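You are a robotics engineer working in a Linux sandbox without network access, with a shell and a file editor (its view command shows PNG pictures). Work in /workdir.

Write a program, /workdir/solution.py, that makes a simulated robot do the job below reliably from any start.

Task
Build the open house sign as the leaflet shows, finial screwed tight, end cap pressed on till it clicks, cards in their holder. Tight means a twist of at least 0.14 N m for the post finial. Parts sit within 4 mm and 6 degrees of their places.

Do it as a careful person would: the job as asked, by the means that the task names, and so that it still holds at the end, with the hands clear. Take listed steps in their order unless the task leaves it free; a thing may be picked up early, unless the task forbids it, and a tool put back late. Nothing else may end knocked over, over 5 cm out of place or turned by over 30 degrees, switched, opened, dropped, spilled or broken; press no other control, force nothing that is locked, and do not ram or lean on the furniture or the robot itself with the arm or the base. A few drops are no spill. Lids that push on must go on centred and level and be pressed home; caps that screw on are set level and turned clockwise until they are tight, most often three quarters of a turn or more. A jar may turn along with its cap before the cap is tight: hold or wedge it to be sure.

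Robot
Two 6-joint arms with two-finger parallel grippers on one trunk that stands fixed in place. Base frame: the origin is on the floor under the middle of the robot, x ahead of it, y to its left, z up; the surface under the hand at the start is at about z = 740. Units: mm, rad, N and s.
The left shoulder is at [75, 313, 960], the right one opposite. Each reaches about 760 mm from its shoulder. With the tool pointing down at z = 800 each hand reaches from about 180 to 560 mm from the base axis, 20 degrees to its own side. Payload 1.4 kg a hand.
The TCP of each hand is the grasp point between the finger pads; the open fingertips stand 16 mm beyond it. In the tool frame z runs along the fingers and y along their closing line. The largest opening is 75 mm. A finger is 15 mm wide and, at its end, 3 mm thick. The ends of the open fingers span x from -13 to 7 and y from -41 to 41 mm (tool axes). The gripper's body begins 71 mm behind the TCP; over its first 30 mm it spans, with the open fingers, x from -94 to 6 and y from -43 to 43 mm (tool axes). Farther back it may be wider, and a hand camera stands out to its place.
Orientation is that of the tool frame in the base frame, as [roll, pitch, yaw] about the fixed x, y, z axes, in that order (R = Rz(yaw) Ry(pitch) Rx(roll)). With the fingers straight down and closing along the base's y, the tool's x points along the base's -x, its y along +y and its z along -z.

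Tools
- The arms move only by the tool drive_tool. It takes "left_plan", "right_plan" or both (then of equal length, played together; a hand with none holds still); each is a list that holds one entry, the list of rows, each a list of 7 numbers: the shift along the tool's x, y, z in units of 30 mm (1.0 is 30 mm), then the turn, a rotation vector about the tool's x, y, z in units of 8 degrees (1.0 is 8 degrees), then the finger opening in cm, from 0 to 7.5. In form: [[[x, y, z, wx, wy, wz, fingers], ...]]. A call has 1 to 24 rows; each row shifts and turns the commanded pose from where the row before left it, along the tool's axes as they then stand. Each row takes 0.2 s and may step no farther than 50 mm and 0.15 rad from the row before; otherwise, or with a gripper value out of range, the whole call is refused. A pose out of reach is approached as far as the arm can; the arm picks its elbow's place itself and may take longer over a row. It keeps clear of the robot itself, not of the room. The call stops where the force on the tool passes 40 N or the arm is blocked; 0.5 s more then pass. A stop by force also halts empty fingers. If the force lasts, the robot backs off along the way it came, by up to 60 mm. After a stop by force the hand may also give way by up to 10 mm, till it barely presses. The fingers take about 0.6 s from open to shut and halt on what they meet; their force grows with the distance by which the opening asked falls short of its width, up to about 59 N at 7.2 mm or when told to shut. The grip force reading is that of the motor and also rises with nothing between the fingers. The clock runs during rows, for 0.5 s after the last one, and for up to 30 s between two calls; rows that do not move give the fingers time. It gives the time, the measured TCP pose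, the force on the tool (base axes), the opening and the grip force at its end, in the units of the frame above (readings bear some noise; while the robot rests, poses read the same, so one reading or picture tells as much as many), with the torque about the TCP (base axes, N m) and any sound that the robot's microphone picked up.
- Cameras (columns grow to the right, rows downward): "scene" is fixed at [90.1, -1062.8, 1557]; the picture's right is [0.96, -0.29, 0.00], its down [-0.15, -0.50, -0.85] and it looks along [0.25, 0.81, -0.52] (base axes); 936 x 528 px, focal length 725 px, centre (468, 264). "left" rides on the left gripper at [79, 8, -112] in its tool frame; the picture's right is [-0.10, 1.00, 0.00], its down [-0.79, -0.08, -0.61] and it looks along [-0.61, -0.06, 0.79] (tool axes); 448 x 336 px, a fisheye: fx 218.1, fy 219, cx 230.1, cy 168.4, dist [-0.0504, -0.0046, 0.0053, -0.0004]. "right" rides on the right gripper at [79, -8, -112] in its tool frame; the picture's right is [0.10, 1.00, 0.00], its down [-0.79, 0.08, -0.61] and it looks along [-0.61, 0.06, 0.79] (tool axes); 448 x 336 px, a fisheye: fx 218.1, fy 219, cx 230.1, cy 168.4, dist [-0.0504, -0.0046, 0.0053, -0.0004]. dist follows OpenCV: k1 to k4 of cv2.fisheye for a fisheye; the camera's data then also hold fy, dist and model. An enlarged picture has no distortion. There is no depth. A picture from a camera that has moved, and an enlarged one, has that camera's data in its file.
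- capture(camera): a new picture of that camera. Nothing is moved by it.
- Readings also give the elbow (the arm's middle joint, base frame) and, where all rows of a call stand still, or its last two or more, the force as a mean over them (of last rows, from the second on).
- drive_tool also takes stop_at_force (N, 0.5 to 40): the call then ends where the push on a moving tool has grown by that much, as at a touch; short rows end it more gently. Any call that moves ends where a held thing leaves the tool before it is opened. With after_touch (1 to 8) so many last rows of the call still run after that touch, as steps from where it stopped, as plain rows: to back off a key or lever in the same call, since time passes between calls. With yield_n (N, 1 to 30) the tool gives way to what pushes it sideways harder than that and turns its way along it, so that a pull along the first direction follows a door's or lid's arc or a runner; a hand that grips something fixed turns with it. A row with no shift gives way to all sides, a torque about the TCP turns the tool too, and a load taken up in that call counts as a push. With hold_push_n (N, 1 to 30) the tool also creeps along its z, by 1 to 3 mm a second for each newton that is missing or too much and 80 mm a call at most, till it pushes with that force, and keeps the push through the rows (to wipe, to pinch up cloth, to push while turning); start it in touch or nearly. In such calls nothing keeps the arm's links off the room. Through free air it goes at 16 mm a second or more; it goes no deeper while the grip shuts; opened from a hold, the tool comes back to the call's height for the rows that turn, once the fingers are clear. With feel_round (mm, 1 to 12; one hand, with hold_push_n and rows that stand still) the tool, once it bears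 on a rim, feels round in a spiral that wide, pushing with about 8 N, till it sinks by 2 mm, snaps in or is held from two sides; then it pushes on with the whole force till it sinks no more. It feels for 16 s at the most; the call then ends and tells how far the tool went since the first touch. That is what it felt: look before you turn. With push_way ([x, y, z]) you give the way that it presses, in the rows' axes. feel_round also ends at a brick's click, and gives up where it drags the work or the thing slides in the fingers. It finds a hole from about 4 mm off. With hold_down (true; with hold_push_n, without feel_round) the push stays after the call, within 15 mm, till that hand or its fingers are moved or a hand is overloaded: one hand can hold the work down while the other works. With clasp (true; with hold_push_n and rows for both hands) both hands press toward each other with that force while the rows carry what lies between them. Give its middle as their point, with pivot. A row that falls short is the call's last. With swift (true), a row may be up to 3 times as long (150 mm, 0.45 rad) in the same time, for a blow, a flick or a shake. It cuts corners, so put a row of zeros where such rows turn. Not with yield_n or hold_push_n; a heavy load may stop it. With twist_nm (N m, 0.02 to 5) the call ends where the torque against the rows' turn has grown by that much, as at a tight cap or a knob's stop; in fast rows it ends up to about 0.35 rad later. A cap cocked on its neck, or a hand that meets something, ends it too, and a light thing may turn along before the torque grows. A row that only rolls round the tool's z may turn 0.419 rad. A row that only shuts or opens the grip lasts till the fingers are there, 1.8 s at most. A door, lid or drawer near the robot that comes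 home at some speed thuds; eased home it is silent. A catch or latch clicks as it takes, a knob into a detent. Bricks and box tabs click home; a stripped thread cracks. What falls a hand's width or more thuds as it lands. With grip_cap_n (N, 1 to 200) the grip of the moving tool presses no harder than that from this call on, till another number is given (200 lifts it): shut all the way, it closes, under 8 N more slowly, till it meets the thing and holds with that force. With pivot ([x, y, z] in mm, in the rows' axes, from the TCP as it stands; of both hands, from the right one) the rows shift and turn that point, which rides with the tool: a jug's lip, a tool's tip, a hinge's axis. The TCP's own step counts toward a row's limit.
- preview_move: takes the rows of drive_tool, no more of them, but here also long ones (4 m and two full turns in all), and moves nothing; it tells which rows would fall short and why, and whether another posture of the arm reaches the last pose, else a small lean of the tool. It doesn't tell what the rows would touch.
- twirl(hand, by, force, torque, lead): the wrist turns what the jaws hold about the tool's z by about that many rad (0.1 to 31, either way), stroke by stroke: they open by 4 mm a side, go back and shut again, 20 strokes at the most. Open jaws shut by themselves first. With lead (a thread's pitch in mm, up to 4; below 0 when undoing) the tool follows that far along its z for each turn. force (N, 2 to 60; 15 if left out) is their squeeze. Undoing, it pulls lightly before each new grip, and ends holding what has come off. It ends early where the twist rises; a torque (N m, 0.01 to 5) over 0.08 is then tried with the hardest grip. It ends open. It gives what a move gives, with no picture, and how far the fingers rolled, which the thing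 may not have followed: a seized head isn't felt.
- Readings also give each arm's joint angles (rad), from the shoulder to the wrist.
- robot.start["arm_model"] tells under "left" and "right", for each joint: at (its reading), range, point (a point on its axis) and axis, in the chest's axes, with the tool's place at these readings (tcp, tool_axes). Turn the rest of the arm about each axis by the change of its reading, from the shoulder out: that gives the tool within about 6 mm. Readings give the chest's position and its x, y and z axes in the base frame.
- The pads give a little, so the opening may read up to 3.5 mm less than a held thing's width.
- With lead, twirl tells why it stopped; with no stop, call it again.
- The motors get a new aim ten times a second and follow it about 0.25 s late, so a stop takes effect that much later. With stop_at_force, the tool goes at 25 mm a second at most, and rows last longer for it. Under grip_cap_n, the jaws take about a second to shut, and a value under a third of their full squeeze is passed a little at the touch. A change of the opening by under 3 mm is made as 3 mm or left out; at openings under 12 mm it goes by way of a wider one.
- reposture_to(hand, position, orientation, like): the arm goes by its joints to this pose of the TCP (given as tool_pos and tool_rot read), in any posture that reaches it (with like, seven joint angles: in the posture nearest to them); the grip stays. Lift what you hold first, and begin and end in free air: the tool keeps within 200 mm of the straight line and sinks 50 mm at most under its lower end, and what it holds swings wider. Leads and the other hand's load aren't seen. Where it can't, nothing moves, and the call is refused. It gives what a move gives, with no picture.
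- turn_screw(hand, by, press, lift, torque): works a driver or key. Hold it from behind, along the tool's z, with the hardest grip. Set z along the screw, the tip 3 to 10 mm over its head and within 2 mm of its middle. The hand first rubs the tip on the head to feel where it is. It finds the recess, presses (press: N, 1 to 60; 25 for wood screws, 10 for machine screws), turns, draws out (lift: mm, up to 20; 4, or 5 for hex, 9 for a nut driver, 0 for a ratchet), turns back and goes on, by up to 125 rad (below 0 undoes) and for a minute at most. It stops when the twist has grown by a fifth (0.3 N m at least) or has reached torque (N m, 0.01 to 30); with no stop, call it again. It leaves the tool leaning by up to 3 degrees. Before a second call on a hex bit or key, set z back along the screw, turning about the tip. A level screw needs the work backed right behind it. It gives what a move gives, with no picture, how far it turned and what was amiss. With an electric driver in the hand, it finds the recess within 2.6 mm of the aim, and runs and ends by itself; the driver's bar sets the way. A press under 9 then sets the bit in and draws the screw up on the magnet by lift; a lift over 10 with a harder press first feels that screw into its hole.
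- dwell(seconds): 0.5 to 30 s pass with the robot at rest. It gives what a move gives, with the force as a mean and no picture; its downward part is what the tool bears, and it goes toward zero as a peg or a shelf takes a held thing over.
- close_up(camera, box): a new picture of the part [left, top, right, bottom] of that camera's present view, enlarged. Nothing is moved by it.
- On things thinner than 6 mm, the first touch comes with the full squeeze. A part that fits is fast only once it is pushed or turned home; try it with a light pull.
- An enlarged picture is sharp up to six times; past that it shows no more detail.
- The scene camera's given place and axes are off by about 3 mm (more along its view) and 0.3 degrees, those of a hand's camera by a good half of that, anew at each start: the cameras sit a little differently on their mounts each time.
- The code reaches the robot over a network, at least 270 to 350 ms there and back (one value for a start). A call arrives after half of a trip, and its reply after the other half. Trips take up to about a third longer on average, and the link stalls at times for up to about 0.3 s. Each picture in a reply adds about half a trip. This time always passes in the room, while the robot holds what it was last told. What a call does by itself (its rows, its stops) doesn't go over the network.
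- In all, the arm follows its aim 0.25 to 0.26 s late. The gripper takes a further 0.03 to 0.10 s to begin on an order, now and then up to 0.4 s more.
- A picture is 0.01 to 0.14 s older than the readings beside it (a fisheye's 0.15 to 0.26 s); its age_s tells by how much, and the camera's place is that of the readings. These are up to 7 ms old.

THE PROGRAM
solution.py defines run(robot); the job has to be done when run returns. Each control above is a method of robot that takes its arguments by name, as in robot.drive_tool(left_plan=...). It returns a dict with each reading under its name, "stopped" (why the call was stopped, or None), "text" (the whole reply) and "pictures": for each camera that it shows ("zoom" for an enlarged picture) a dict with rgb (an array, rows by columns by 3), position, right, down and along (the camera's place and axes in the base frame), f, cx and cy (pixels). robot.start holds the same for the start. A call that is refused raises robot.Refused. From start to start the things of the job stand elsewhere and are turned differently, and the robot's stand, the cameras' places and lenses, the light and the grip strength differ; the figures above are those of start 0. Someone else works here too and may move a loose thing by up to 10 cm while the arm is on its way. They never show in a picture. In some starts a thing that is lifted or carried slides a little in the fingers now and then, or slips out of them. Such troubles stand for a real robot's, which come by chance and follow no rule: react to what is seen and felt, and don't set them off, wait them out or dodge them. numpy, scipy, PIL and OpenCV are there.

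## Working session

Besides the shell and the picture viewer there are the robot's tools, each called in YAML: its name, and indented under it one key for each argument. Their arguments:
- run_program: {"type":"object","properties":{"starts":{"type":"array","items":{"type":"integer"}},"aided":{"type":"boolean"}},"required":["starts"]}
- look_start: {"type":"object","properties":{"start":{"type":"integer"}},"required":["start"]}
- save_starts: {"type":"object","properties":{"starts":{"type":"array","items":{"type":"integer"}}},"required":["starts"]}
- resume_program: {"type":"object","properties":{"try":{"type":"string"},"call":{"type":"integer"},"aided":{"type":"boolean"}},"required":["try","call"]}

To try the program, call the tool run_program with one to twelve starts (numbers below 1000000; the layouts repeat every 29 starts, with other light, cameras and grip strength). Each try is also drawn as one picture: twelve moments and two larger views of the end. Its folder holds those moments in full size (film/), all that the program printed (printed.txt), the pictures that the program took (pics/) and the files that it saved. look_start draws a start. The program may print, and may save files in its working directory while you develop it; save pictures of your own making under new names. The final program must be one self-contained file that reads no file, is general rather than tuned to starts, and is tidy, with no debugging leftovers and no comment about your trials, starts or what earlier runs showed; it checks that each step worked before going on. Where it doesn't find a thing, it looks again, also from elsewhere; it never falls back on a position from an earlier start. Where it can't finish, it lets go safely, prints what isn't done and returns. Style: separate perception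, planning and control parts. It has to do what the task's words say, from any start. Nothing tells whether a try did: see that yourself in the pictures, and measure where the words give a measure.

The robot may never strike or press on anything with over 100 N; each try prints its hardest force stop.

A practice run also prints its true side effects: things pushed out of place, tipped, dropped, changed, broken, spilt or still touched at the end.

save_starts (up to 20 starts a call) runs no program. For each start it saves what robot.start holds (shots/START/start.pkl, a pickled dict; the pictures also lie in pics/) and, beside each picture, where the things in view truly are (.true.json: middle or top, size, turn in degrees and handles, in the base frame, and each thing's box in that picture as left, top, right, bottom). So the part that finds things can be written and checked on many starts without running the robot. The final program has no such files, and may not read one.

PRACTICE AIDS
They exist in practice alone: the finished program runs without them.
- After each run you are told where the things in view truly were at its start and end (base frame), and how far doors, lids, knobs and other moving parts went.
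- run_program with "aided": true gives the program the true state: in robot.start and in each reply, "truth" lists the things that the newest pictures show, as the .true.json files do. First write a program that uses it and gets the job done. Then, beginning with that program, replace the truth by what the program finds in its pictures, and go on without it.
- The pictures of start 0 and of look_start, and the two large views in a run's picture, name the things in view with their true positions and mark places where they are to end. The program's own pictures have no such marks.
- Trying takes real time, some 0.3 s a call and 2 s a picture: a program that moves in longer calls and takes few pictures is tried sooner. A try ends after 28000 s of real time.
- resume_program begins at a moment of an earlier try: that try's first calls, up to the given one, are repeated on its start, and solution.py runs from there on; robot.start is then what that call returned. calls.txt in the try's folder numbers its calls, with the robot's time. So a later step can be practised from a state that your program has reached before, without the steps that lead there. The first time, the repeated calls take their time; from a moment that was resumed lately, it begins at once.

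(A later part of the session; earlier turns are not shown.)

View /workdir/v/a.png

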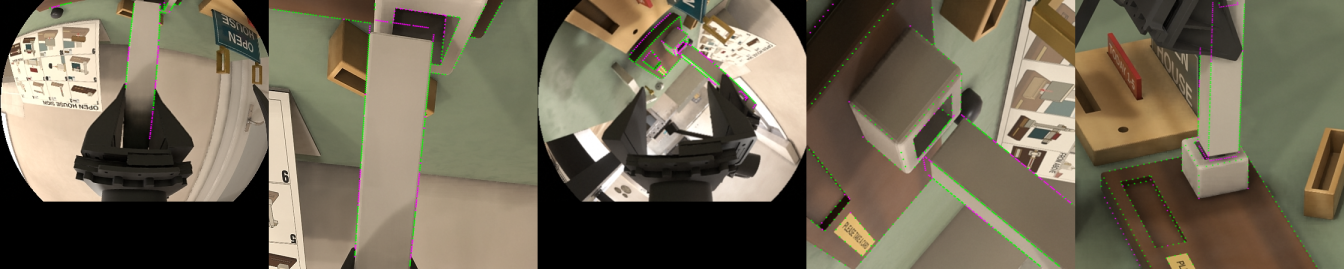

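```bash
cd /workdir && wc -l src/*.py dev.py exp/r1.py exp/mock.py && cat src/70_job.py | head -520
```

```text
   132 src/00_head.py
   206 src/10_shape.py
   122 src/15_parts.py
   158 src/20_kin.py
   217 src/30_view.py
   207 src/35_belief.py
    79 src/37_find.py
   125 src/38_eyes.py
    69 src/50_space.py
   109 src/52_path.py
   452 src/55_grasp.py
   253 src/60_hands.py
   610 src/70_job.py
    58 dev.py
    26 exp/r1.py
    94 exp/mock.py
  2917 total
# ======================================================================================
# The job
# ======================================================================================

SOUGHT = ("base", "rack", "leaflet", "panel", "rider", "holder", "arm", "post", "cards", "finial", "cap", "peg")
ATTEMPTS, MOVES = 6, 8  # for one step, and for one attempt
PITCH, MOST_TURNS = 1.0, 16  # of the finial's thread
TWIST = 0.2  # N m: well over the 0.14 asked for, and well under what turns the base


class Worker:
    """Fetches parts and brings them to their seats."""

    def __init__(self, robot):
        self.belief = RobotBelief(robot.start)
        self.eyes, self.hands = Eyes(robot, self.belief), Hands(robot, self.belief)
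        self.built, self.last_hold, self.upset = ["base"], None, False
        self.trail = {side: [] for side in SIDES}  # joint angles by which a hand gets back into free air

    # ---- getting about

    def obstacles(self, side):
        load = self.belief.load(side)
        return surroundings(self.belief.poses(), load and load[0]) + self.belief.bodies(OTHER[side])

    def go_if_free(self, side, goal):
        """Takes an arm to a posture. False, with nothing moved, if no free way is found."""
        belief, space = self.belief, Space(self.obstacles(side))
        arm, gap, load = belief.arms[side], max(belief.gap[side], self.hands.opening[side]), belief.load(side)
        if Space(belief.bodies(OTHER[side])).of_arm(arm, goal[None], gap, load)[0] < 0:
            return False
        if path := find_path(arm, space, gap, load, belief.q[side], goal):
            self.trail[side] = np.vstack([joint_line(*leg, 40) for leg in zip([belief.q[side], *path], path)])
            self.hands.go(side, path, pace=0.8 if load else 1.0)
            self.trail[side] = path[-1:]
        return bool(path)

    def park(self, side):
        return np.abs(self.belief.q[side] - PARKED[side]).max() < 0.1 or self.go_if_free(side, PARKED[side])

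    def retreat(self, side):
        trail, self.trail[side] = self.trail[side], []
        if len(trail):
            for q in trail[norm(trail - self.belief.q[side]).argmin()::-1][:3]:
                self.hands.reach(side, self.belief.arms[side].tool(q), step=6)

    def travel(self, side, goal):
        """Takes an arm to a posture; empty hands that bar the way are parked first."""
        for idle in ((), (OTHER[side],), (side, OTHER[side])):
            for each in idle:
                if not self.belief.load(each):
                    self.park(each)
            if self.go_if_free(side, goal):
                return
        raise Trouble(f"the {side} arm finds no free way")

    def make_room(self, side, tools):
        """Parks the other arm if it is near poses that this hand is to take."""
        q = self.belief.arms[side].solve(np.array(tools))[0]
        if Space(self.belief.bodies(OTHER[side])).of_arm(self.belief.arms[side], q, WIDEST).min() < AMPLE:
            self.travel(OTHER[side], PARKED[OTHER[side]])

    # ---- looking

    def check_sign(self, views, strict=True):
        for name in self.built[1:]:
            self.belief.loosen(name, spread(0.1, 0.15))
        base = self.belief["base"]
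        sighting = self.eyes.best_fit(views, self.built, [on_table(base, 0.2, 0.06), on_table(base, 5, 2)])
        if sighting.merit > Eyes.SEEN:
            self.belief.adopt(sighting.belief)
        elif strict and sighting.expected > 120 and sighting.found < 0.25:
            raise Trouble("the sign isn't where it was")

    def survey(self, wanted, rounds=1):
        """Looks the table over from one pair of lookouts after another, till the wanted parts are found."""
        unsure = [name for name in SOUGHT if self.belief.parent.get(name) is None]
        for k in range(6):
            waiting = [(side, LOOKOUTS[side][order[k % 3]]) for side, order in zip(SIDES, ((0, 1, 2), (1, 0, 2)))
                       if not self.belief.load(side)]
            for side, lookout in waiting * 2:
                self.hands.opening[side] = WIDEST
                if np.abs(self.belief.q[side] - lookout).max() > 0.1 and not self.go_if_free(side, lookout):
                    self.park(side)
            views = [self.eyes.overview(camera) for camera in ("scene", *SIDES)]
            if "base" in unsure and self.eyes.find("base", views if k > 1 or rounds == 1 else views[:1]):
                unsure.remove("base")
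            if "base" not in unsure:
                for view in views[1:]:
                    self.check_sign([view], strict=False)
                for name in set(self.belief.poses()) - {*unsure, *self.built, "leaflet"}:
                    self.eyes.follow(views, [name], [spread(0, 0)])
                unsure = [name for name in unsure if not self.eyes.find(name, views)]
            trace("UNSURE", k, unsure)
            if k >= rounds - 1 and not {"base", *wanted} & {*unsure}:
                break
        return unsure

    def check_lying(self, name, camera):
        shape, at = PARTS[name].shape, self.belief[name]
        views = [self.eyes.whole(camera)] + self.eyes.close(camera, apply(at, shape.middle), min(shape.radius, 60) + 15)
        self.check_sign(views)
        return self.eyes.follow(views, [name], [on_table(at, 0.5, 0.5), on_table(at, 6, 8, 1)])

    def has_lost(self, name, side):
        return self.belief.gap[side] < min(width for _, _, width, _ in PARTS[name].pinches) - 3.6

    def check_held(self, name, side, views):
        if self.has_lost(name, side):
            raise Trouble(f"the {name} has slipped out of the hand")
        back = adjoint(inv(self.belief.local[name]))
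        slips = [spread((0.5, 0.15, 0.5), np.array([0.3, 1, 0.3])), spread((3, 1, 3), np.array([1.5, 5, 1.5])),
                 spread((8, 1, 8), np.array([3, 15, 3]))]
        return self.eyes.follow(views, [name], [back @ slip @ back.T for slip in slips], least=0.2)

    def look_at_held(self, name, side):
        shape = PARTS[name].shape
        middle = apply(self.belief[name], shape.middle)
        views = [self.eyes.whole(side), *self.eyes.close(side, self.belief[side][:3, 3], shape.radius + 20)]
        for camera in ("scene", OTHER[side]):
            if self.eyes.in_sight(camera, apply(self.belief[name], part_skin(name)), name) > 0.3:
                views += self.eyes.close(camera, middle, shape.radius + 20)
        self.check_sign(views)
        self.check_held(name, side, views)

    # ---- taking

    def close_on(self, name, side, grasp):
        width = grasp.widths[0]
        gap = self.hands.grip(side, 0, 25 if name == "cards" else 200)
        trace("gap", gap, width)
        if not width - 4 < gap < width + 2.5:
            raise Trouble(f"the fingers shut to {gap:.0f} mm on the {name}")
        held = self.belief.relative(name, side)[0]
        pinch = apply(held, grasp.tools[0][:3, 3])
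        held = shifted(turned(held, swing(held[:3, :3] @ grasp.tools[0][:3, 1], Y), pinch), -pinch[1] * Y)
        back = adjoint(inv(held))
        self.belief.put(name, held, back @ spread(1.5, np.array([1.5, 2, 1.5])) @ back.T, side)

    def come_up(self, name, move, look):
        """Brings the open fingers round a part; look checks where the part is."""
        side = move.side
        self.belief.reframe(name, move.part)
        on_part = inv(self.belief[name]) @ move.part @ move.grasp.tools[0]

        def tool_at(depth):
            return self.belief[name] @ on_part @ pose(depth * Z)

        roomy = Space(self.obstacles(side)).of_hand(tool_at(-APPROACH)[None], 50)[0] > 8
        self.hands.opening[side] = max(move.gap, 50 * roomy)
        self.travel(side, self.hands.joints_for(side, tool_at(-APPROACH)))
        look()
        self.hands.opening[side] = move.gap
        glide = Glide(self.hands, side, side, tool_at)
        glide.home_in(10 - APPROACH, 2.5, tries=2)
        glide.steer_to(-16)
        glide.steer_to(-6)
        look()
        glide.home_in(0, 1.0, tries=3)

    def take(self, name, move):
        def look():
            if not self.check_lying(name, side):
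                raise Trouble(f"the {name} isn't where it was")

        side, tool = move.side, move.part @ move.grasp.tools[0]
        self.make_room(side, [tool, tool @ pose(-APPROACH * Z)])
        self.come_up(name, move, look)
        self.close_on(name, side, move.grasp)
        self.hands.reach(side, shifted(self.belief[side], LIFT * Z), step=6)
        self.trail[side] = []
        self.look_at_held(name, side)
        trace("held", unscrew(self.belief.local[name] @ move.grasp.tools[0]) / (1, 1, 1, DEG, DEG, DEG))

    def hold_post(self, move):
        def look():
            self.check_sign([self.eyes.whole(move.side), *self.eyes.close(move.side, self.belief[move.side][:3, 3], 80)])

        self.come_up("post", move, look)
        self.hands.grip(move.side, 0)

    def let_go(self, side):
        self.hands.grip(side, max(self.belief.gap[side] + OPEN_TO_LEAVE + 2, 16))
        self.hands.reach(side, self.belief[side] @ pose(-APPROACH * Z), step=8)
        self.trail[side] = []

    def hand_over(self, name, side, move):
        def look():
            middle, radius = apply(self.belief[name], PARTS[name].shape.middle), PARTS[name].shape.radius + 10
            self.check_held(name, side, [view for camera in SIDES for view in self.eyes.close(camera, middle, radius)]
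                            + [self.eyes.whole(move.side)])

        tool = move.part @ inv(self.belief.local[name])
        self.make_room(side, [tool])
        self.travel(side, self.hands.joints_for(side, tool))
        self.come_up(name, replace(move, part=self.belief[name]), look)
        self.close_on(name, move.side, move.grasp)
        self.let_go(side)
        self.look_at_held(name, move.side)

    def set_down(self, name, side, move):
        def tool_at(depth):
            return shifted(move.part, -depth * Z) @ inv(self.belief.local[name])

        self.make_room(side, [tool_at(-LIFT), tool_at(0)])
        self.travel(side, self.hands.joints_for(side, tool_at(-LIFT)))
        self.look_at_held(name, side)
        glide = Glide(self.hands, side, side, tool_at)
        for depth in (-16, -9, -4):
            glide.steer_to(depth)
        glide.press_to(1, 1.5)
        glide.relax()
        lying = shifted(move.part, (self.belief[name] - move.part)[:3, 3] * (1, 1, 0))
        self.belief.put(name, lying, on_table(lying, 2, 3, 0.5))
        self.let_go(side)
        if not self.check_lying(name, side):
            raise Trouble(f"the {name} didn't stay where it was set down")

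    def shove(self, name, move):
        side, way = move.side, unit(move.step)
        start = shifted(move.tool, -RUN_UP * way)
        self.make_room(side, [start])
        self.travel(side, self.hands.joints_for(side, shifted(start, APPROACH * Z)))
        on_part = inv(self.belief[name]) @ start
        if not self.check_lying(name, side):
            raise Trouble(f"the {name} isn't where it was")
        self.hands.grip(side, 0)
        Glide(self.hands, side, side, lambda depth: shifted(self.belief[name] @ on_part, -depth * Z)).home_in(0, 2, tries=2)
        self.hands.reach(side, shifted(self.belief[name] @ on_part, RUN_UP * way + move.step), step=4)
        self.hands.reach(side, shifted(self.belief[side], APPROACH * Z - RUN_UP * way))
        self.belief.put(name, move.part, on_table(move.part, 6, 12, 0.5))
        self.survey([name])

    def slide_base(self, goal):
        """Draws the base to a goal by its post; each pull adds what the arm's bending left undone."""
        belief, hands = self.belief, self.hands
        move = plan_slide(belief.arms, belief.poses(), goal)
        if not np.isfinite(move.cost) or in_way_of_base(belief.poses(), goal):
            raise Trouble("the base can't be drawn closer")
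        side = move.side
        self.park(OTHER[side])
        self.hold_post(move)
        start, hold = belief["base"], belief.relative(side, "base")[0]
        asked = now = start
        for share in (1, 0.7, 0.7, 0.7):
            asked, before = nudged(asked, share * difference(goal, now)), asked
            track = np.array([between(before, asked, k / 12) for k in range(1, 13)])
            hands.drive({side: hands.joints_for(side, track @ hold) + hands.droop[side]}, pace=0.12)
            now = nudged(start, difference(belief[side] @ inv(hold), start) * (1, 1, 0, 0, 0, 1))
            trace("slide", difference(goal, belief[side] @ inv(hold)) / (1, 1, 1, DEG, DEG, DEG), hands.reply[f"{side}_contact_force"])
            if alike(goal, now, 4, 1.5):
                break
        belief.put("base", now, on_table(now, 4, 2))
        hands.relax(side)
        self.let_go(side)
        self.survey([])

    # ---- placing

    def watch(self, side, spots, tools, way):
        """Brings the other hand's camera to see spots from across this hand's line of sight."""
        belief, other = self.belief, OTHER[side]
        arm = belief.arms[side]
        sweep = [body for q in arm.solve(np.array(tools))[0] for body in arm.bodies(q, belief.gap[side] + OPEN_TO_LEAVE)]
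        own = unit(belief[f"{side} camera"][:3, 3] - spots.mean(0))
        blind = unit(own - way * (own @ way))
        options = viewpoints(belief, other, spots, self.obstacles(other), self.obstacles(other) + sweep,
                             lambda ways: -1.5 * (ways @ blind) ** 2 - (ways @ own) ** 2 + 2 * np.minimum(ways[:, 2], 0.55))
        self.hands.opening[other] = WIDEST
        any(self.go_if_free(other, q) for q in options[:4])

    def views_of(self, spot, side):
        views = [view for camera in (side, OTHER[side]) for view in (self.eyes.whole(camera), *self.eyes.close(camera, spot, 60))]
        return views + (self.eyes.close("scene", spot, 80) if self.eyes.in_sight("scene", spot + 25 * circle(8)) > 0.4 else [])

    def look_at_joint(self, name, glide, pressing=False):
        self.belief.loosen(glide.side, pressing * spread(1.5, 0.6))
        views = self.views_of(glide.point, glide.side)
        self.check_sign(views)
        self.check_held(name, glide.side, views)
        trace("seen", glide.depth, glide.miss(glide.depth), difference(self.belief[name], glide.pose_at(0) @ glide.askew)[3:] / DEG)

    def depth_under_load(self, name, glide):
        """How deep a part is seen to be while the arm bends under a push."""
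        unbent = self.belief.local[glide.side]
        self.look_at_joint(name, glide, pressing=True)
        depth = glide.depth
        self.belief.local[glide.side] = unbent
        self.belief.loosen(glide.side, spread(0.5, 0.15))
        return depth

    def free_corners(self, name, glide):
        """The corners of a part's nose with which there is room to lead."""
        if PARTS[name].corner is None:
            return []
        belief, side, options = self.belief, glide.side, glide.corners(PARTS[name].corner)
        tools = np.array([glide.leaning(corner) for corner in options]) @ inv(belief.local[name])
        costs = sweep_costs(belief.arms[side], Space(self.obstacles(side)), belief.gap[side],
                            [(glide.pose_at(depth) @ tools, 0) for depth in (-STANDOFF, 3)], slack=2.0)
        return list(itertools.compress(options, np.isfinite(costs)))

    def enter(self, name, glide, mouth):
        """Gets a part's nose into the mouth that lies at the given depth."""
        part, corners_left = PARTS[name], [] if mouth else self.free_corners(name, glide)
        enough = mouth + part.bite
        for attempt in range(10):
            corner = corners_left[attempt // 2 % len(corners_left)] if corners_left and attempt % 5 < 4 else None
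            if not mouth:
                glide.line_up(-STANDOFF, pose() if corner is None else glide.leaning(corner))
            glide.steer_to(mouth - 11)
            glide.steer_to(mouth - 8)
            self.look_at_joint(name, glide)
            glide.steer_to(mouth - 5)
            glide.home_in(mouth - 2.5, 0.6 if corner is None else 1.2)
            if corner is None:
                glide.press_to(mouth + 3, 1, attempt % 2)
            else:
                glide.edge_in(corner, min(10, part.travel + 2))
            if glide.depth < enough + 3:
                glide.press_to(min(glide.depth + 4, part.travel + 1), 2.5, 1.5)
            if self.depth_under_load(name, glide) > enough:
                trace("ENTERED", name, attempt)
                return
            glide.back_to(mouth - STANDOFF)
        raise Trouble(f"the {name} doesn't go in")

    def push_home(self, name, glide, goal):
        """Pushes a part as deep as the goal; harder, and with a wiggle, only where it sticks."""
        efforts = [(1.5, 0), (3, 1), (4, 2), (6, 1.5), (6, 2.5), (9, 2)]
        while efforts:
            start = glide.depth
            stuck = glide.press_to(min(start + 12, goal + 1), *efforts[0]) < start + 5
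            if (stuck or glide.depth > goal - 1) and self.depth_under_load(name, glide) > goal - 1.2:
                return glide.relax()
            if stuck:
                efforts.pop(0)
        raise Trouble(f"the {name} doesn't go home")

    def on_way_in(self, name, depth):
        part = PARTS[name]
        return self.belief[part.host] @ shifted(part.seat, (depth - part.travel) * part.way + part.lift * Z)

    def place(self, name, side, move):
        part, belief = PARTS[name], self.belief
        belief.reframe(name, belief[name] @ inv(move.part) @ belief[part.host] @ part.seat)
        way, goal = belief[part.host][:3, :3] @ part.way, part.travel - part.spare
        tools = [self.on_way_in(name, depth) @ inv(belief.local[name]) for depth in (-STANDOFF, goal / 2, goal)]
        tools.append(tools[-1] @ pose(-APPROACH * Z))
        self.make_room(side, tools)
        self.travel(side, self.hands.joints_for(side, tools[0]))
        mouth = apply(belief[part.host] @ part.seat, part.noses[0]) - way * (part.travel + 4)
        self.watch(side, mouth + 12 * circle(5) @ rot(swing(Z, way)).T, tools, way)
        checkpoint(self, name + " lined up")
        glide = Glide(self.hands, side, name, functools.partial(self.on_way_in, name), part.noses[0])
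        self.look_at_joint(name, glide)
        if not np.isfinite(self.routes(name).places(side, self.grasp_in(side), slack=3.5)[0].cost):
            raise Trouble(f"the {name} has turned too far in the hand")
        for glide.nose in np.array(part.noses, float):
            mouth = norm(glide.nose - part.noses[0])
            for station in (mouth / 2.5, mouth - STANDOFF) if mouth else ():
                self.push_home(name, glide, station)
            self.enter(name, glide, mouth)
        self.seat(name, glide)

    def seat(self, name, glide):
        """Brings a part that has entered home, lets go of it and looks whether it stays."""
        part, belief, side = PARTS[name], self.belief, glide.side
        {"cap": self.press_on, "finial": self.set_on}.get(name, self.push_home)(name, glide, part.travel - part.spare)
        self.last_hold = Move("take", 0, None, side, self.grasp_in(side), belief.gap[side] + OPEN_TO_TAKE)
        trace("released at", unscrew(inv(belief[part.host] @ part.seat) @ belief[name]) / (1, 1, 1, DEG, DEG, DEG))
        belief.put(name, part.seat, spread(1.5, 1), part.host)
        self.let_go(side)
        if not self.inspect(name, side):
            belief.hang(name, None)
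            raise Trouble(f"the {name} isn't seen where it was put")

    def inspect(self, name, side):
        """Looks for a part at its seat, if need be from other viewpoints."""
        spots = apply(self.belief[name], PARTS[name].shape.middle) + 20 * (circle(5) + Z)
        for other in (None, side, OTHER[side]):
            if other:
                self.watch(other, spots, [self.belief[other]], Z)
            views = self.views_of(spots.mean(0) - 20 * Z, side)
            self.check_sign(views)
            if self.eyes.follow(views, [name], [spread(0, 0), spread(5, 3)]):
                return True
        return False

    def off_seat(self, name):
        """How far a part is short of its seat, how far beside its way in, and how far turned."""
        part = PARTS[name]
        at = inv(self.belief[part.host]) @ self.belief[name]
        shift = apply(at, part.shape.middle) - apply(part.seat, part.shape.middle)
        turn = swing(at[:3, 2], part.seat[:3, 2]) if part.round else rotvec((inv(part.seat) @ at @ part.turns)[:, :3, :3])
        return -shift @ part.way, norm(np.cross(shift, part.way)), np.min(norm(turn))

    def reseat(self, name):
        """Takes hold again of a part that was left short of its seat."""
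        move = replace(self.last_hold, part=self.belief[name])
        self.come_up(name, move, lambda: self.check_sign(self.views_of(move.part[:3, 3], move.side)))
        self.close_on(name, move.side, move.grasp)
        self.seat(name, Glide(self.hands, move.side, name, functools.partial(self.on_way_in, name), PARTS[name].noses[-1]))

    def press_on(self, name, glide, goal):
        """Presses a part on till it clicks, while the other hand holds the post and pushes back."""
        belief, hands, side, other = self.belief, self.hands, glide.side, OTHER[glide.side]
        glide.relax()
        brace = plan_brace(other, belief.arms[other], belief.poses(), glide.point, glide.way)
        trace("brace", brace.cost, strain_costs(belief.arms[side], belief[side], glide.way))
        if not np.isfinite(brace.cost):
            raise Trouble("the post can't be held")
        self.hold_post(brace)
        hands.grip(side, 0)
        at_ease, hands.heard = dict(hands.aim), ""
        bends = {side: glide.push(1), other: -hands.bends(other, belief[other][:3, 3]) @ glide.way}
        for force in (8, 16, 22, 27, 32, 37, 42, 46):
            hands.drive({hand: at_ease[hand] + np.linspace(force - 4, force, 4)[:, None] * bends[hand] for hand in SIDES})
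            trace("cap", force, glide.depth, glide.miss(glide.depth), [hands.reply[f"{hand}_contact_force"] for hand in SIDES])
            if clicked := "click" in hands.heard or "snap" in hands.heard:
                break
        hands.relax(*SIDES)
        self.look_at_joint(name, glide)
        self.let_go(other)
        if not clicked:
            raise Trouble(f"the {name} doesn't click")

    def set_on(self, name, glide, goal):
        glide.press_to(glide.depth + 3, 3, 1)
        self.look_at_joint(name, glide)
        glide.relax()

    def tighten(self, name):
        """Turns a part clockwise, stroke by stroke, till it is down on its host and withstands the twist."""
        belief, hands, part = self.belief, self.hands, PARTS[name]
        move, stroke = plan_stroke(name, belief.arms, belief.poses())
        if not stroke:
            raise Trouble(f"no hand can turn the {name}")
        side, angles = move.side, np.linspace(0, stroke, int(stroke / (7 * DEG)) + 2)
        trace("stroke", side, move.cost, stroke / DEG, move.grasp.tools[0][2])
        turns = (inv(belief[part.host] @ part.seat) @ move.part)[:3, :3] @ axis_turns(2, -angles)

        def height():
            return (belief.local[name] - part.seat)[2, 3]

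        def tools():
            return belief[part.host] @ part.seat @ pose(height() * Z, turns) @ move.grasp.tools[0]

        def look():
            belief.loosen(name, spread((0, 0, 0.5), 0))
            self.check_sign(self.views_of(belief[name][:3, 3], side))
            trace("height", height(), DEV["truth"].get("finial", {}).get("yaw"), DEV["truth"].get("base", {}).get("yaw"))

        self.park(OTHER[side])
        self.watch(side, belief[name][:3, 3] + 25 * circle(5), [*tools()[::4], *tools()[::4] @ pose(-APPROACH * Z)], Z)
        self.come_up(name, move, look)
        withstood = 0
        for count in range(1, int(MOST_TURNS * 2 * np.pi / stroke)):
            nearly_down = height() < 1.3 * PITCH
            squeeze, pace, twist = (19, 0.3, TWIST) if nearly_down else (14, 1, 3 * TWIST)
            hands.grip(side, 0, squeeze)
            q = hands.joints_for(side, tools())
            stop = hands.drive({side: q[1:] + hands.lead(side, np.diff(q, axis=0))}, pace, twist_nm=twist)
            reached = norm(q - belief.q[side]).argmin()
            withstood = withstood + 1 if nearly_down and "torque" in stop and angles[reached] < 16 * DEG else 0
            trace("turn", count, angles[reached] / DEG, withstood, stop[25:60])
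            if withstood == 3:
                return self.let_go(side)
            hands.grip(side, move.gap)
            hands.go(side, q[reached::-1])
            belief.local[name] = shifted(belief.local[name], -PITCH * angles[reached] / (2 * np.pi) * Z * (not nearly_down))
            if count % 3 == 0:
                look()
        raise Trouble(f"the {name} doesn't get tight")

    # ---- the course of the job

    def routes(self, name, slack=0.0):
        return Routes(name, self.belief.arms, self.belief.poses(), slack=slack)

    def grasp_in(self, side):
        return Grasps(inv(self.belief.load(side)[1])[None], np.array([self.belief.gap[side] + 1]), np.zeros(1))

    def make_move(self, name, routes_with):
        """Makes the next move along routes, if need be with narrower margins, and tells its kind."""
        side = self.belief.parent[name]
        for slack in (0.0, 2.0):
            routes = routes_with(slack)
            move = routes.next_move(side, self.grasp_in(side)) if side else routes.first_move()
            if np.isfinite(move.cost):
                break
        else:
            move = routes.any_set_down(side, self.grasp_in(side)) if side else routes.best_shove()
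        trace("MOVE", name, move.kind, side or move.side, move.cost, slack or "", "staging" * isinstance(routes, Staging))
        if not np.isfinite(move.cost):
            raise Trouble(f"no way is found to bring the {name} to its place")
        if side:
            {"place": self.place, "hand over": self.hand_over, "set down": self.set_down}[move.kind](name, side, move)
        else:
            {"take": self.take, "shove": self.shove}[move.kind](name, move)
        checkpoint(self, name + " " + move.kind)
        return move.kind

    def sits(self, name):
        short, aside, turn = self.off_seat(name)
        if name == "finial":
            short -= np.clip(short, 0, 7)
        return self.belief.parent[name] not in SIDES and np.hypot(short, aside) < 3.2 and turn < 5.5 * DEG

    def install(self, name):
        """Does one step of the leaflet."""
        for _ in range(MOVES):
            if self.sits(name):
                break
            if self.belief.parent[name] == PARTS[name].host:
                trace("MOVE reseat", name, *self.off_seat(name))
                self.reseat(name)
            else:
                self.make_move(name, functools.partial(self.routes, name))
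        if not self.sits(name):
            raise Trouble(f"the {name} doesn't get to its place")
```

```bash
cd /workdir && sed -n '521,1000p' src/70_job.py
```

```text
        if name not in self.built:
            trace("PLACED", name, *np.divide(self.off_seat(name), (1, 1, DEG)))
            self.belief.hang(name, PARTS[name].host)
            self.built.append(name)
        if name == "finial":
            self.tighten(name)

    def stage(self, name, base):
        """Moves a part to a better spot if the sign would shut it in, or the base run into it on its way to a pose."""
        def later(slack):
            poses = self.belief.poses()
            return Routes(name, self.belief.arms, foreseen(poses, base, name), surroundings(poses, name), slack)

        def staging(slack):
            return Staging(later(slack), self.belief.poses())

        for _ in range(MOVES):
            if not self.belief.parent[name] and name not in in_way_of_base(self.belief.poses(), base):
                cost = later(0).first_move().cost
                if cost < 18 or np.isfinite(cost) and cost < staging(0).first_move().cost + 4:
                    return
            if self.make_move(name, staging) == "set down":
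                return

    def come_clear(self):
        """Gets both hands into free air, the empty one first."""
        for side in sorted(SIDES, key=lambda each: bool(self.belief.load(each))):
            load = self.belief.load(side)
            if load and self.has_lost(load[0], side):
                self.belief.forget(load[0])
            elif not load and self.belief.gap[side] > self.hands.opening[side] + 3:
                self.let_go(side)
            self.retreat(side)

    def persist(self, action, name, *arguments, attempts=ATTEMPTS):
        """Does something with a part; after a mishap it looks round and goes on from what it finds. True once it is done."""
        for _ in range(attempts):
            try:
                if self.upset or not {"base", name} <= {*self.belief.local}:
                    self.come_clear()
                    if missing := {"base", name} & {*self.survey([name])}:
                        raise Trouble(f"the {missing.pop()} isn't found")
                self.upset = False
                action(name, *arguments)
                return True
            except Trouble as trouble:
                trace("TROUBLE", trouble)
                print(f"At the {name}: {trouble}.")
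                self.upset = True
        return False

    def bring_near(self, name, goal):
        for _ in range(2):
            if not alike(goal, self.belief[name], 7, 2.2):
                self.slide_base(goal)

    def clear_the_way(self, base):
        for name in STEPS[2:]:
            if PARTS[name].steady and name in self.belief.local and not self.persist(self.stage, name, base, attempts=3):
                self.stand_down()

    def build(self):
        """Goes through the leaflet's steps in their order, and gives back those that aren't done."""
        if not self.persist(lambda name: None, "base"):
            return STEPS
        base = plan_base(self.belief.arms, self.belief.poses())
        stays = alike(base, self.belief["base"], 0.1, 0.1)
        trace("BASE", difference(base, self.belief["base"])[[0, 1, 5]] / (1, 1, DEG))
        for count, name in enumerate(STEPS):
            if name not in DEV.get("todo", STEPS): continue
            if name in ("post", "peg"):
                self.clear_the_way(self.belief["base"] if stays else base)
            if name == "peg" and not stays:
                self.persist(self.bring_near, "base", base, attempts=2)
            if not self.persist(self.install, name):
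                return STEPS[count:]
        return ()

    def stand_down(self):
        """Lays down whatever is still held, and takes the hands away."""
        with contextlib.suppress(Trouble):
            self.come_clear()
        for side in sorted(SIDES, key=lambda each: bool(self.belief.load(each))):
            with contextlib.suppress(Trouble):
                if load := self.belief.load(side):
                    move = self.routes(load[0]).any_set_down(side, self.grasp_in(side))
                    if np.isfinite(move.cost):
                        self.set_down(load[0], side, move)
            with contextlib.suppress(Trouble):
                self.travel(side, PARKED[side])
```

```bash
cd /workdir && cat src/60_hands.py src/38_eyes.py
```

```text
# ======================================================================================
# Control: moving the arms
# ======================================================================================

class Trouble(Exception):
    """A step did not go as it should; the text says how."""


class Hands:
    """Drives the soft arms by joint angles, making up for their friction and droop from the readings."""

    FRICTION = np.array([0.8, 3.2, 1.5, 6.5, 6.5, 7.5]) / 1000  # how far each joint trails its aim

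    def __init__(self, robot, belief):
        self.robot, self.belief, self.reply = robot, belief, robot.start
        self.drawn = {side: Kinematics(side, robot.start) for side in SIDES}
        self.aim, self.opening = dict(belief.q), dict.fromkeys(SIDES, WIDEST)
        self.droop = {side: np.zeros(6) for side in SIDES}
        self.heard = ""

    def call(self, control, **arguments):
        try:
            self.reply = control(**arguments)
        except self.robot.Refused as refusal:
            raise Trouble(f"a move was refused: {refusal}") from None
        self.heard += self.reply["text"].split("chest axes")[-1]
        self.belief.read(self.reply)

    def renew_aim(self, side):
        """Commands the present pose outright, so that the aim from which rows count is known."""
        self.aim[side] = self.within_limits(side, self.belief.q[side] + self.droop[side])
        tool = self.drawn[side].tool(self.aim[side])
        self.call(self.robot.reposture_to, hand=side, position=tool[:3, 3].tolist(),
                  orientation=Rotation.from_matrix(tool[:3, :3]).as_euler("xyz").tolist(),
                  like=list(map(float, self.reply[f"{side}_joint angles"])))

    def within_limits(self, side, q):
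        return np.clip(q, self.drawn[side].low + (0.01, 0.01, -0.05, 0.01, 0.01, 0.01), self.drawn[side].high - 0.01)

    def drive(self, aims, pace=1.0, **options):
        """Leads each named hand through its joint aims, in rows of at most pace times the longest allowed.

        A move with a twist stop may end early; the reason is then given back.
        """
        tracks = {side: np.vstack([self.aim[side], self.within_limits(side, np.array(q))]) for side, q in aims.items()}
        knots = np.arange(len(next(iter(tracks.values()))), dtype=float)

        def rows_at(side, times):
            tools = self.drawn[side].tool(np.stack([np.interp(times, knots, q) for q in tracks[side].T], 1))
            steps = inv(tools[:-1]) @ tools[1:]
            return np.c_[steps[:, :3, 3] / 30, rotvec(steps[:, :3, :3]) / (8 * DEG),
                         np.full(len(steps), self.opening[side] / 10)]

        fine = np.linspace(0, knots[-1], 8 * len(knots) - 7)
        sizes = np.max([np.maximum(norm(rows[:, :3]) / 1.45, norm(rows[:, 3:6]) / 0.95)
                        for rows in (rows_at(side, fine) for side in tracks)], 0)
        counts = np.maximum(np.ceil(8 * sizes.reshape(-1, 8).max(1) / pace), 1)
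        times = np.concatenate([[0], *(k + np.arange(1, count + 1) / count for k, count in enumerate(counts))])
        for first in range(0, len(times) - 1, 24):
            plans = {f"{side}_plan": [rows_at(side, times[first:first + 25]).tolist()] for side in tracks}
            self.call(self.robot.drive_tool, **plans, **options)
            if why := self.reply["stopped"]:
                for side in tracks:
                    self.renew_aim(side)
                if "twist_nm" in options and "passed its limit" not in why:
                    return why
                raise Trouble(f"a move was stopped: {why}")
        self.aim.update({side: track[-1] for side, track in tracks.items()})
        return ""

    def joints_for(self, side, tools):
        q, room = self.belief.arms[side].solve(tools @ inv(self.belief.local[side]))
        if np.min(room) < -0.12:
            raise Trouble(f"the {side} hand can't reach that far")
        return q

    def lead(self, side, step):
        """How far the aim must lie beyond the joints while they make a step."""
        return self.droop[side] + np.clip(step, -self.FRICTION, self.FRICTION)

    def go(self, side, waypoints, pace=1.0, learning=0.4):
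        """Goes through joint waypoints in free air, and learns the droop from where it arrives."""
        aims = waypoints + self.lead(side, np.diff([self.belief.q[side], *waypoints], axis=0))
        self.drive({side: [*aims, aims[-1]]}, pace)
        if self.lags(side) and norm(self.reply[f"{side}_contact_force"]) < 12:
            self.renew_aim(side)
            self.drive({side: [aims[-1]] * 2}, 0.3)
        self.check_free(side)
        self.droop[side] = np.clip(self.droop[side] + learning * (waypoints[-1] - self.belief.q[side]), -0.03, 0.03)

    def lags(self, side):
        lag = difference(*self.drawn[side].tool([self.aim[side] - self.droop[side], self.belief.q[side]]))
        if norm(lag[:3]) > 7 or norm(lag[3:]) > 3 * DEG: trace("LAG", lag / (1, 1, 1, DEG, DEG, DEG), self.belief.q[side], self.reply[f"{side}_contact_force"])
        return norm(lag[:3]) > 11 or norm(lag[3:]) > 4 * DEG

    def check_free(self, side):
        """Gives way at once if something has held the hand back."""
        if self.lags(side):
            self.relax(side)
            raise Trouble(f"the {side} hand met something")

    def relax(self, *sides):
        self.drive({side: np.linspace(self.aim[side], self.belief.q[side] + self.droop[side], 4)[1:] for side in sides})

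    def reach(self, side, tool, step=12.0):
        """Goes straight to a true tool pose."""
        start = self.belief[side]
        count = int(norm(difference(tool, start) * (1, 1, 1, 150, 150, 150)) / step) + 1
        self.go(side, self.joints_for(side, np.array([between(start, tool, k / count) for k in range(1, count + 1)])))

    def bends(self, side, point):
        """How far the aims must lie beyond the joints for each newton (along x, y and z) pressed with at a point."""
        return (self.belief.arms[side].jacobian(self.belief.q[side], point)[:3] / Kinematics.STIFFNESS).T

    def grip(self, side, opening, force=200):
        self.opening[side] = float(np.clip(opening, 0, WIDEST))
        self.drive({side: [self.aim[side]] * 3}, grip_cap_n=force)
        return self.belief.gap[side]


class Glide:
    """Leads a hand, or the part in it, along a straight way, on which pose_at gives its pose for each depth.

    While the joints keep turning the same way their lag stays the same, so that one of its points,
    the nose, can be steered finely by small shifts of the aim.
    """

    INSET = 3.5  # a leading corner is set up to this far inside the mouth
    CATCH = 2.0  # and about this deep

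    def __init__(self, hands, side, name, pose_at, nose=(0, 0, 0)):
        self.hands, self.belief, self.side, self.name, self.pose_at = hands, hands.belief, side, name, pose_at
        self.nose, self.askew, self.bias, self.steps = np.array(nose, float), pose(), np.zeros(6), 0
        self.outward = -1 if name in PARTS and PARTS[name].hollow else 1
        self.asked = self.depth

    @property
    def way(self):
        return (self.pose_at(1) - self.pose_at(0))[:3, 3]

    @property
    def point(self):
        return apply(self.belief[self.name], self.nose)

    def miss(self, depth):
        return self.point - apply(self.pose_at(depth) @ self.askew, self.nose)

    @property
    def depth(self):
        return self.miss(0) @ self.way

    @property
    def aside(self):
        return norm(self.miss(self.depth))

    def joints(self, depth, askew):
        wanted = self.pose_at(depth) @ askew
        wanted = shifted(turned(wanted, self.bias[3:], apply(wanted, self.nose)), self.bias[:3])
        return self.hands.joints_for(self.side, wanted @ self.belief.relative(self.side, self.name)[0])

    def aims(self, depths):
        ahead = np.where(np.diff([self.asked, *depths]) < 0, -10, 10)
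        here, there = (np.array([self.joints(depth, self.askew) for depth in each]) for each in (depths, depths + ahead))
        self.asked = depths[-1]
        return here + self.hands.lead(self.side, there - here)

    def stations(self, depth, step):
        return np.linspace(self.asked, depth, int(abs(depth - self.asked) / step) + 3)[1:]

    def steer_to(self, depth):
        """Goes on through free air, and learns from where the nose arrives."""
        self.hands.drive({self.side: self.aims(self.stations(depth, 8))})
        self.hands.check_free(self.side)
        turn = difference(self.belief[self.name], self.pose_at(depth) @ self.askew)[3:]
        trace("steer", depth, self.miss(depth), turn / DEG)
        self.steps += 1
        self.bias -= max(0.7 - 0.1 * self.steps, 0.4) * np.r_[self.miss(depth), turn * (norm(turn) > 0.8 * DEG)]
        if norm(self.bias[:3]) > 10:
            self.relax()
            raise Trouble(f"something holds the {self.side} hand off its way")

    def home_in(self, depth, within, tries=4):
        for _ in range(tries):
            self.steer_to(depth)
            if self.aside < within:
                break

    def sideways(self, out, mm, newtons):
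        """A change of the aims that makes a nose slide over a face, by a distance and against a drag."""
        jacobian = self.belief.arms[self.side].jacobian(self.belief.q[self.side], self.point)
        give, sink = self.compliance @ out, self.compliance @ self.way
        return np.linalg.solve(jacobian, np.r_[mm * out + newtons * (give - sink * (give @ self.way) / (sink @ self.way)), 0, 0, 0])

    def push(self, newtons):
        return self.hands.bends(self.side, self.point) @ self.way * newtons

    @property
    def compliance(self):
        return self.belief.arms[self.side].compliance(self.belief.q[self.side], self.point)

    def press_to(self, depth, force=0.0, wiggle=0.0):
        """Goes on in touch and ends pushing with a force; a wiggle circles about the way meanwhile."""
        aims = self.aims(np.r_[self.stations(depth, 3), [depth] * (12 if wiggle else 1)])
        count, out = len(aims), unit(np.cross(self.way, (1, 2, 3)))
        aims += np.minimum(np.arange(1, count + 1) / 3, 1)[:, None] * self.push(force)
        for k in range(1, count - 1) if wiggle else ():
            aims[k] += wiggle * min(k / (count - 6), 1) * self.sideways(rot(self.way * k * 1.2) @ out, 1, 0.3)
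        self.hands.drive({self.side: aims})
        trace("press", depth, force, wiggle, "->", self.depth, self.miss(self.depth), difference(self.belief[self.name], self.pose_at(depth))[3:] / DEG, self.hands.reply[f"{self.side}_contact_force"])
        return self.depth

    def corners(self, reach):
        """The corners of a nose, first those in which a shove also bears it down."""
        bearing = self.outward * np.linalg.solve(self.compliance, self.way) @ self.pose_at(0)[:3, :3]
        return sorted(np.unique(corners(np.negative(reach), reach), axis=0), key=lambda corner: -np.sign(corner) @ bearing)

    def inset(self, corner):
        return self.outward * np.clip(corner, -self.INSET, self.INSET)

    def leaning(self, corner):
        """The part's own motion by which a corner of its nose leads and points into the mouth."""
        slopes = np.clip(self.CATCH / np.maximum(2 * np.abs(corner) - np.abs(self.inset(corner)), 1), 2 * DEG, 14 * DEG)
        tilt = np.cross(np.sign(corner) * slopes, self.way @ self.pose_at(0)[:3, :3])
        return shifted(turned(pose(), tilt, self.nose + corner), -self.inset(corner))

    def line_up(self, depth, askew):
        self.asked, self.askew = depth, askew
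        self.hands.go(self.side, [self.joints(depth, askew)], pace=0.3, learning=0)

    def edge_in(self, corner, depth):
        """Sets the leading corner in, slides it into the mouth's corner, rights the part there and goes on to a depth."""
        home, push = shifted(self.askew, self.inset(corner)), self.push(1)
        half = turned(pose(), rotvec(home[:3, :3]) / 2, self.nose + corner)
        shove = self.sideways(self.pose_at(0)[:3, :3] @ np.sign(self.inset(corner)), 2.3, 0.6)
        stages = ((1.5, self.askew, 0, 0, 3), (2.5, self.askew, 0, 0.7, 2), (2.5, home, 1, 0.9, 7), (5, half, 1, 1.5, 4),
                  (6, pose(), 0.5, 1.5, 4), (depth, pose(), 0, 2, 3))
        aims, last = [self.hands.aim[self.side]], self.joints(self.asked, self.askew)
        for self.asked, self.askew, aside, ahead, rows in stages:
            q = self.joints(self.asked, self.askew) + aside * shove
            aims += list(np.linspace(aims[-1], q + self.hands.lead(self.side, 3 * (q - last)) + ahead * push, rows + 1)[1:])
            last = q
        self.hands.drive({self.side: aims[1:]})
        trace("edge", corner, "->", self.depth, self.miss(self.depth))

    def back_to(self, depth):
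        self.relax()
        self.hands.drive({self.side: self.aims(self.stations(depth, 4))})

    def relax(self):
        self.asked = self.depth
        self.hands.relax(self.side)


# ======================================================================================
# Perception: taking pictures and following parts in them
# ======================================================================================

class Eyes:
    WELL_SEEN, RECOGNISED, SEEN = 0.55, 0.46, 0.36  # merits of a sighting

    def __init__(self, robot, belief):
        self.robot, self.belief = robot, belief
        self.lenses = {camera: Picture(robot.start["pictures"][camera]) for camera in (*SIDES, "scene")}
        self.tones = {camera: [lens.table_tone] for camera, lens in self.lenses.items()}

    def view_of(self, camera, picture):
        back = inv(self.belief[f"{camera} camera"])
        robot = [(shape, back @ frame) for side in SIDES for shape, frame in self.belief.bodies(side, side != camera)]
        return View(picture, f"{camera} camera", robot)

    def overview(self, camera):
        """A whole picture that shows much of the table, from which the camera's colour cast is learnt."""
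        picture = Picture(self.robot.capture(camera=camera)["pictures"][camera])
        self.tones[camera].append(picture.table_tone)
        return self.view_of(camera, picture)

    def whole(self, camera):
        data = self.robot.capture(camera=camera)["pictures"][camera]
        return self.view_of(camera, Picture(data, np.median(self.tones[camera], 0)))

    def close(self, camera, centre, radius):
        """A list with an enlarged view of a ball in the room; it is empty if the camera looks elsewhere."""
        lens, seen = self.lenses[camera], apply(inv(self.belief[f"{camera} camera"]), centre)
        if seen[2] < 20 or not lens.shows(lens.project(seen)):
            return []
        widest = (lens.size if lens.bulge is None else lens.size[[1, 1]]) / 2 - 0.01
        half = widest * np.clip(radius / norm(seen) * lens.focal[1] / widest[1], 1 / 6, 0.7)
        middle = np.clip(lens.project(seen), half + 0.005, lens.size - half - 0.005)
        data = self.robot.close_up(camera=camera, box=np.r_[middle - half, middle + half].tolist())["pictures"]["zoom"]
        return [self.view_of(camera, Picture(data, np.median(self.tones[camera], 0)))]

    def in_sight(self, camera, spots, *left_out):
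        """The share of spots that nothing hides from a camera."""
        view = self.view_of(camera, self.lenses[camera])
        seen = apply(inv(self.belief[view.camera]), spots)
        free = cast(view.things(self.belief, self.belief.poses(), *left_out), unit(seen))[0] > norm(seen)
        return np.mean(free & view.picture.shows(view.picture.project(seen)) & (seen[:, 2] > 0))

    def best_fit(self, views, names, doubts):
        """Fits parts to views, allowing the first of them ever more of a move."""
        best = None
        for doubt in doubts:
            trial = self.belief.corrected()
            trial.loosen(names[0], doubt)
            sighting = fit(trial, views, names)
            if best is None or sighting.merit > best.merit + 0.05:
                best = sighting
            if best.merit > self.WELL_SEEN or not best.merit:
                break
        trace_fit(self.belief, best, views, names)
        return best

    def follow(self, views, names, doubts, least=SEEN):
        """Corrects the belief by a sighting of parts. False if they aren't where they were, None if they are hidden."""
        best = self.best_fit(views, names, doubts)
        if best.merit > least:
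            self.belief.adopt(best.belief)
        return bool(best.merit > least) if best.merit else None

    def close_ups(self, name, at, count=2):
        """Enlarged views of a part at a pose, from the cameras that see it best."""
        shape, skin = PARTS[name].shape, apply(at, part_skin(name))
        middle = apply(at, shape.middle)
        merits = {camera: self.in_sight(camera, skin, name) - norm(self.belief[f"{camera} camera"][:3, 3] - middle) / 5000
                  for camera in self.lenses}
        return [view for camera in sorted(merits, key=merits.get)[-count:] if merits[camera] > 0.1
                for view in self.close(camera, middle, shape.radius + 25)]

    def try_guess(self, name, guess, views):
        """The best sighting of a part near a guessed pose, which may be the wrong way round."""
        part, sightings = PARTS[name], []
        views = views if name == "leaflet" else self.close_ups(name, guess)
        on_axis = abs(guess[2, 2]) > 0.99
        count = 1 if on_axis and (part.symmetry > 1 or part.footing) else 8 if part.round else 2
        for k in range(count):
            trial, at = self.belief.corrected(), turned(guess, 2 * np.pi * k / count * Z, apply(guess, part.shape.middle))
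            tilt = 2 if part.footing or (part.round and not on_axis) else 0.02 if name == "base" else 0.2
            trial.put(name, at, on_table(at, 3 + part.shape.radius / 25, min(400 / part.shape.radius, 12), tilt))
            for other, slot in RACK_SLOTS.items() if name == "rack" else ():
                if other not in self.belief.slots:
                    trial.put(other, slot, spread((1, 0.5, 0.2), np.array([2, 0.2, 0.5])), name)
            sightings.append(fit(trial, views, [name]))
        best = max(sightings, key=lambda each: each.merit)
        trace_fit(best.belief, best, views, [name])
        return best

    def find(self, name, overviews):
        """Looks for a part where it last was, then wherever whole pictures suggest. True if it is found."""
        belief, part = self.belief, PARTS[name]
        least = self.RECOGNISED if part.host else self.SEEN
        if name in belief.local:
            if self.follow(overviews + self.close_ups(name, belief[name]), [name], [on_table(belief[name], 1, 1)], least):
                return True
        scan = Scan(belief, overviews, {other: at for other, at in belief.poses().items() if not belief.hangs_on(other, name)})
        rests = part.rests if name in belief.slots else part.rests[:1]
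        guesses = sorted((guess for rest in rests for guess in scan.guesses(name, rest, 4)), key=lambda guess: -guess[0])
        guesses = [at for merit, at in guesses[:6] if merit > max(0.12, 0.6 * guesses[0][0])]
        if name in RACK_SLOTS and "rack" in belief.local:
            guesses.insert(0, belief["rack"] @ RACK_SLOTS[name])
        best = Sighting(belief)
        for count, guess in enumerate(guesses, 1):
            best = max(best, self.try_guess(name, guess, overviews), key=lambda each: each.merit)
            if best.merit > self.WELL_SEEN and count >= len(rests):
                break
        trace("FIND", name, best.merit, name in best.belief.local and off_truth(name, best.belief[name]))
        if best.merit > least:
            belief.adopt(best.belief)
            for other in RACK_SLOTS:
                if belief.hangs_on(other, "rack"):
                    belief.hang(other, None)
        return best.merit > least


def on_table(frame, mm, degrees, tilt=0.0):
    """The doubt of a pose that may slide and turn on the table."""
    return in_own_axes(frame, spread((mm, mm, tilt / 3), np.array([tilt, tilt, degrees])))
```

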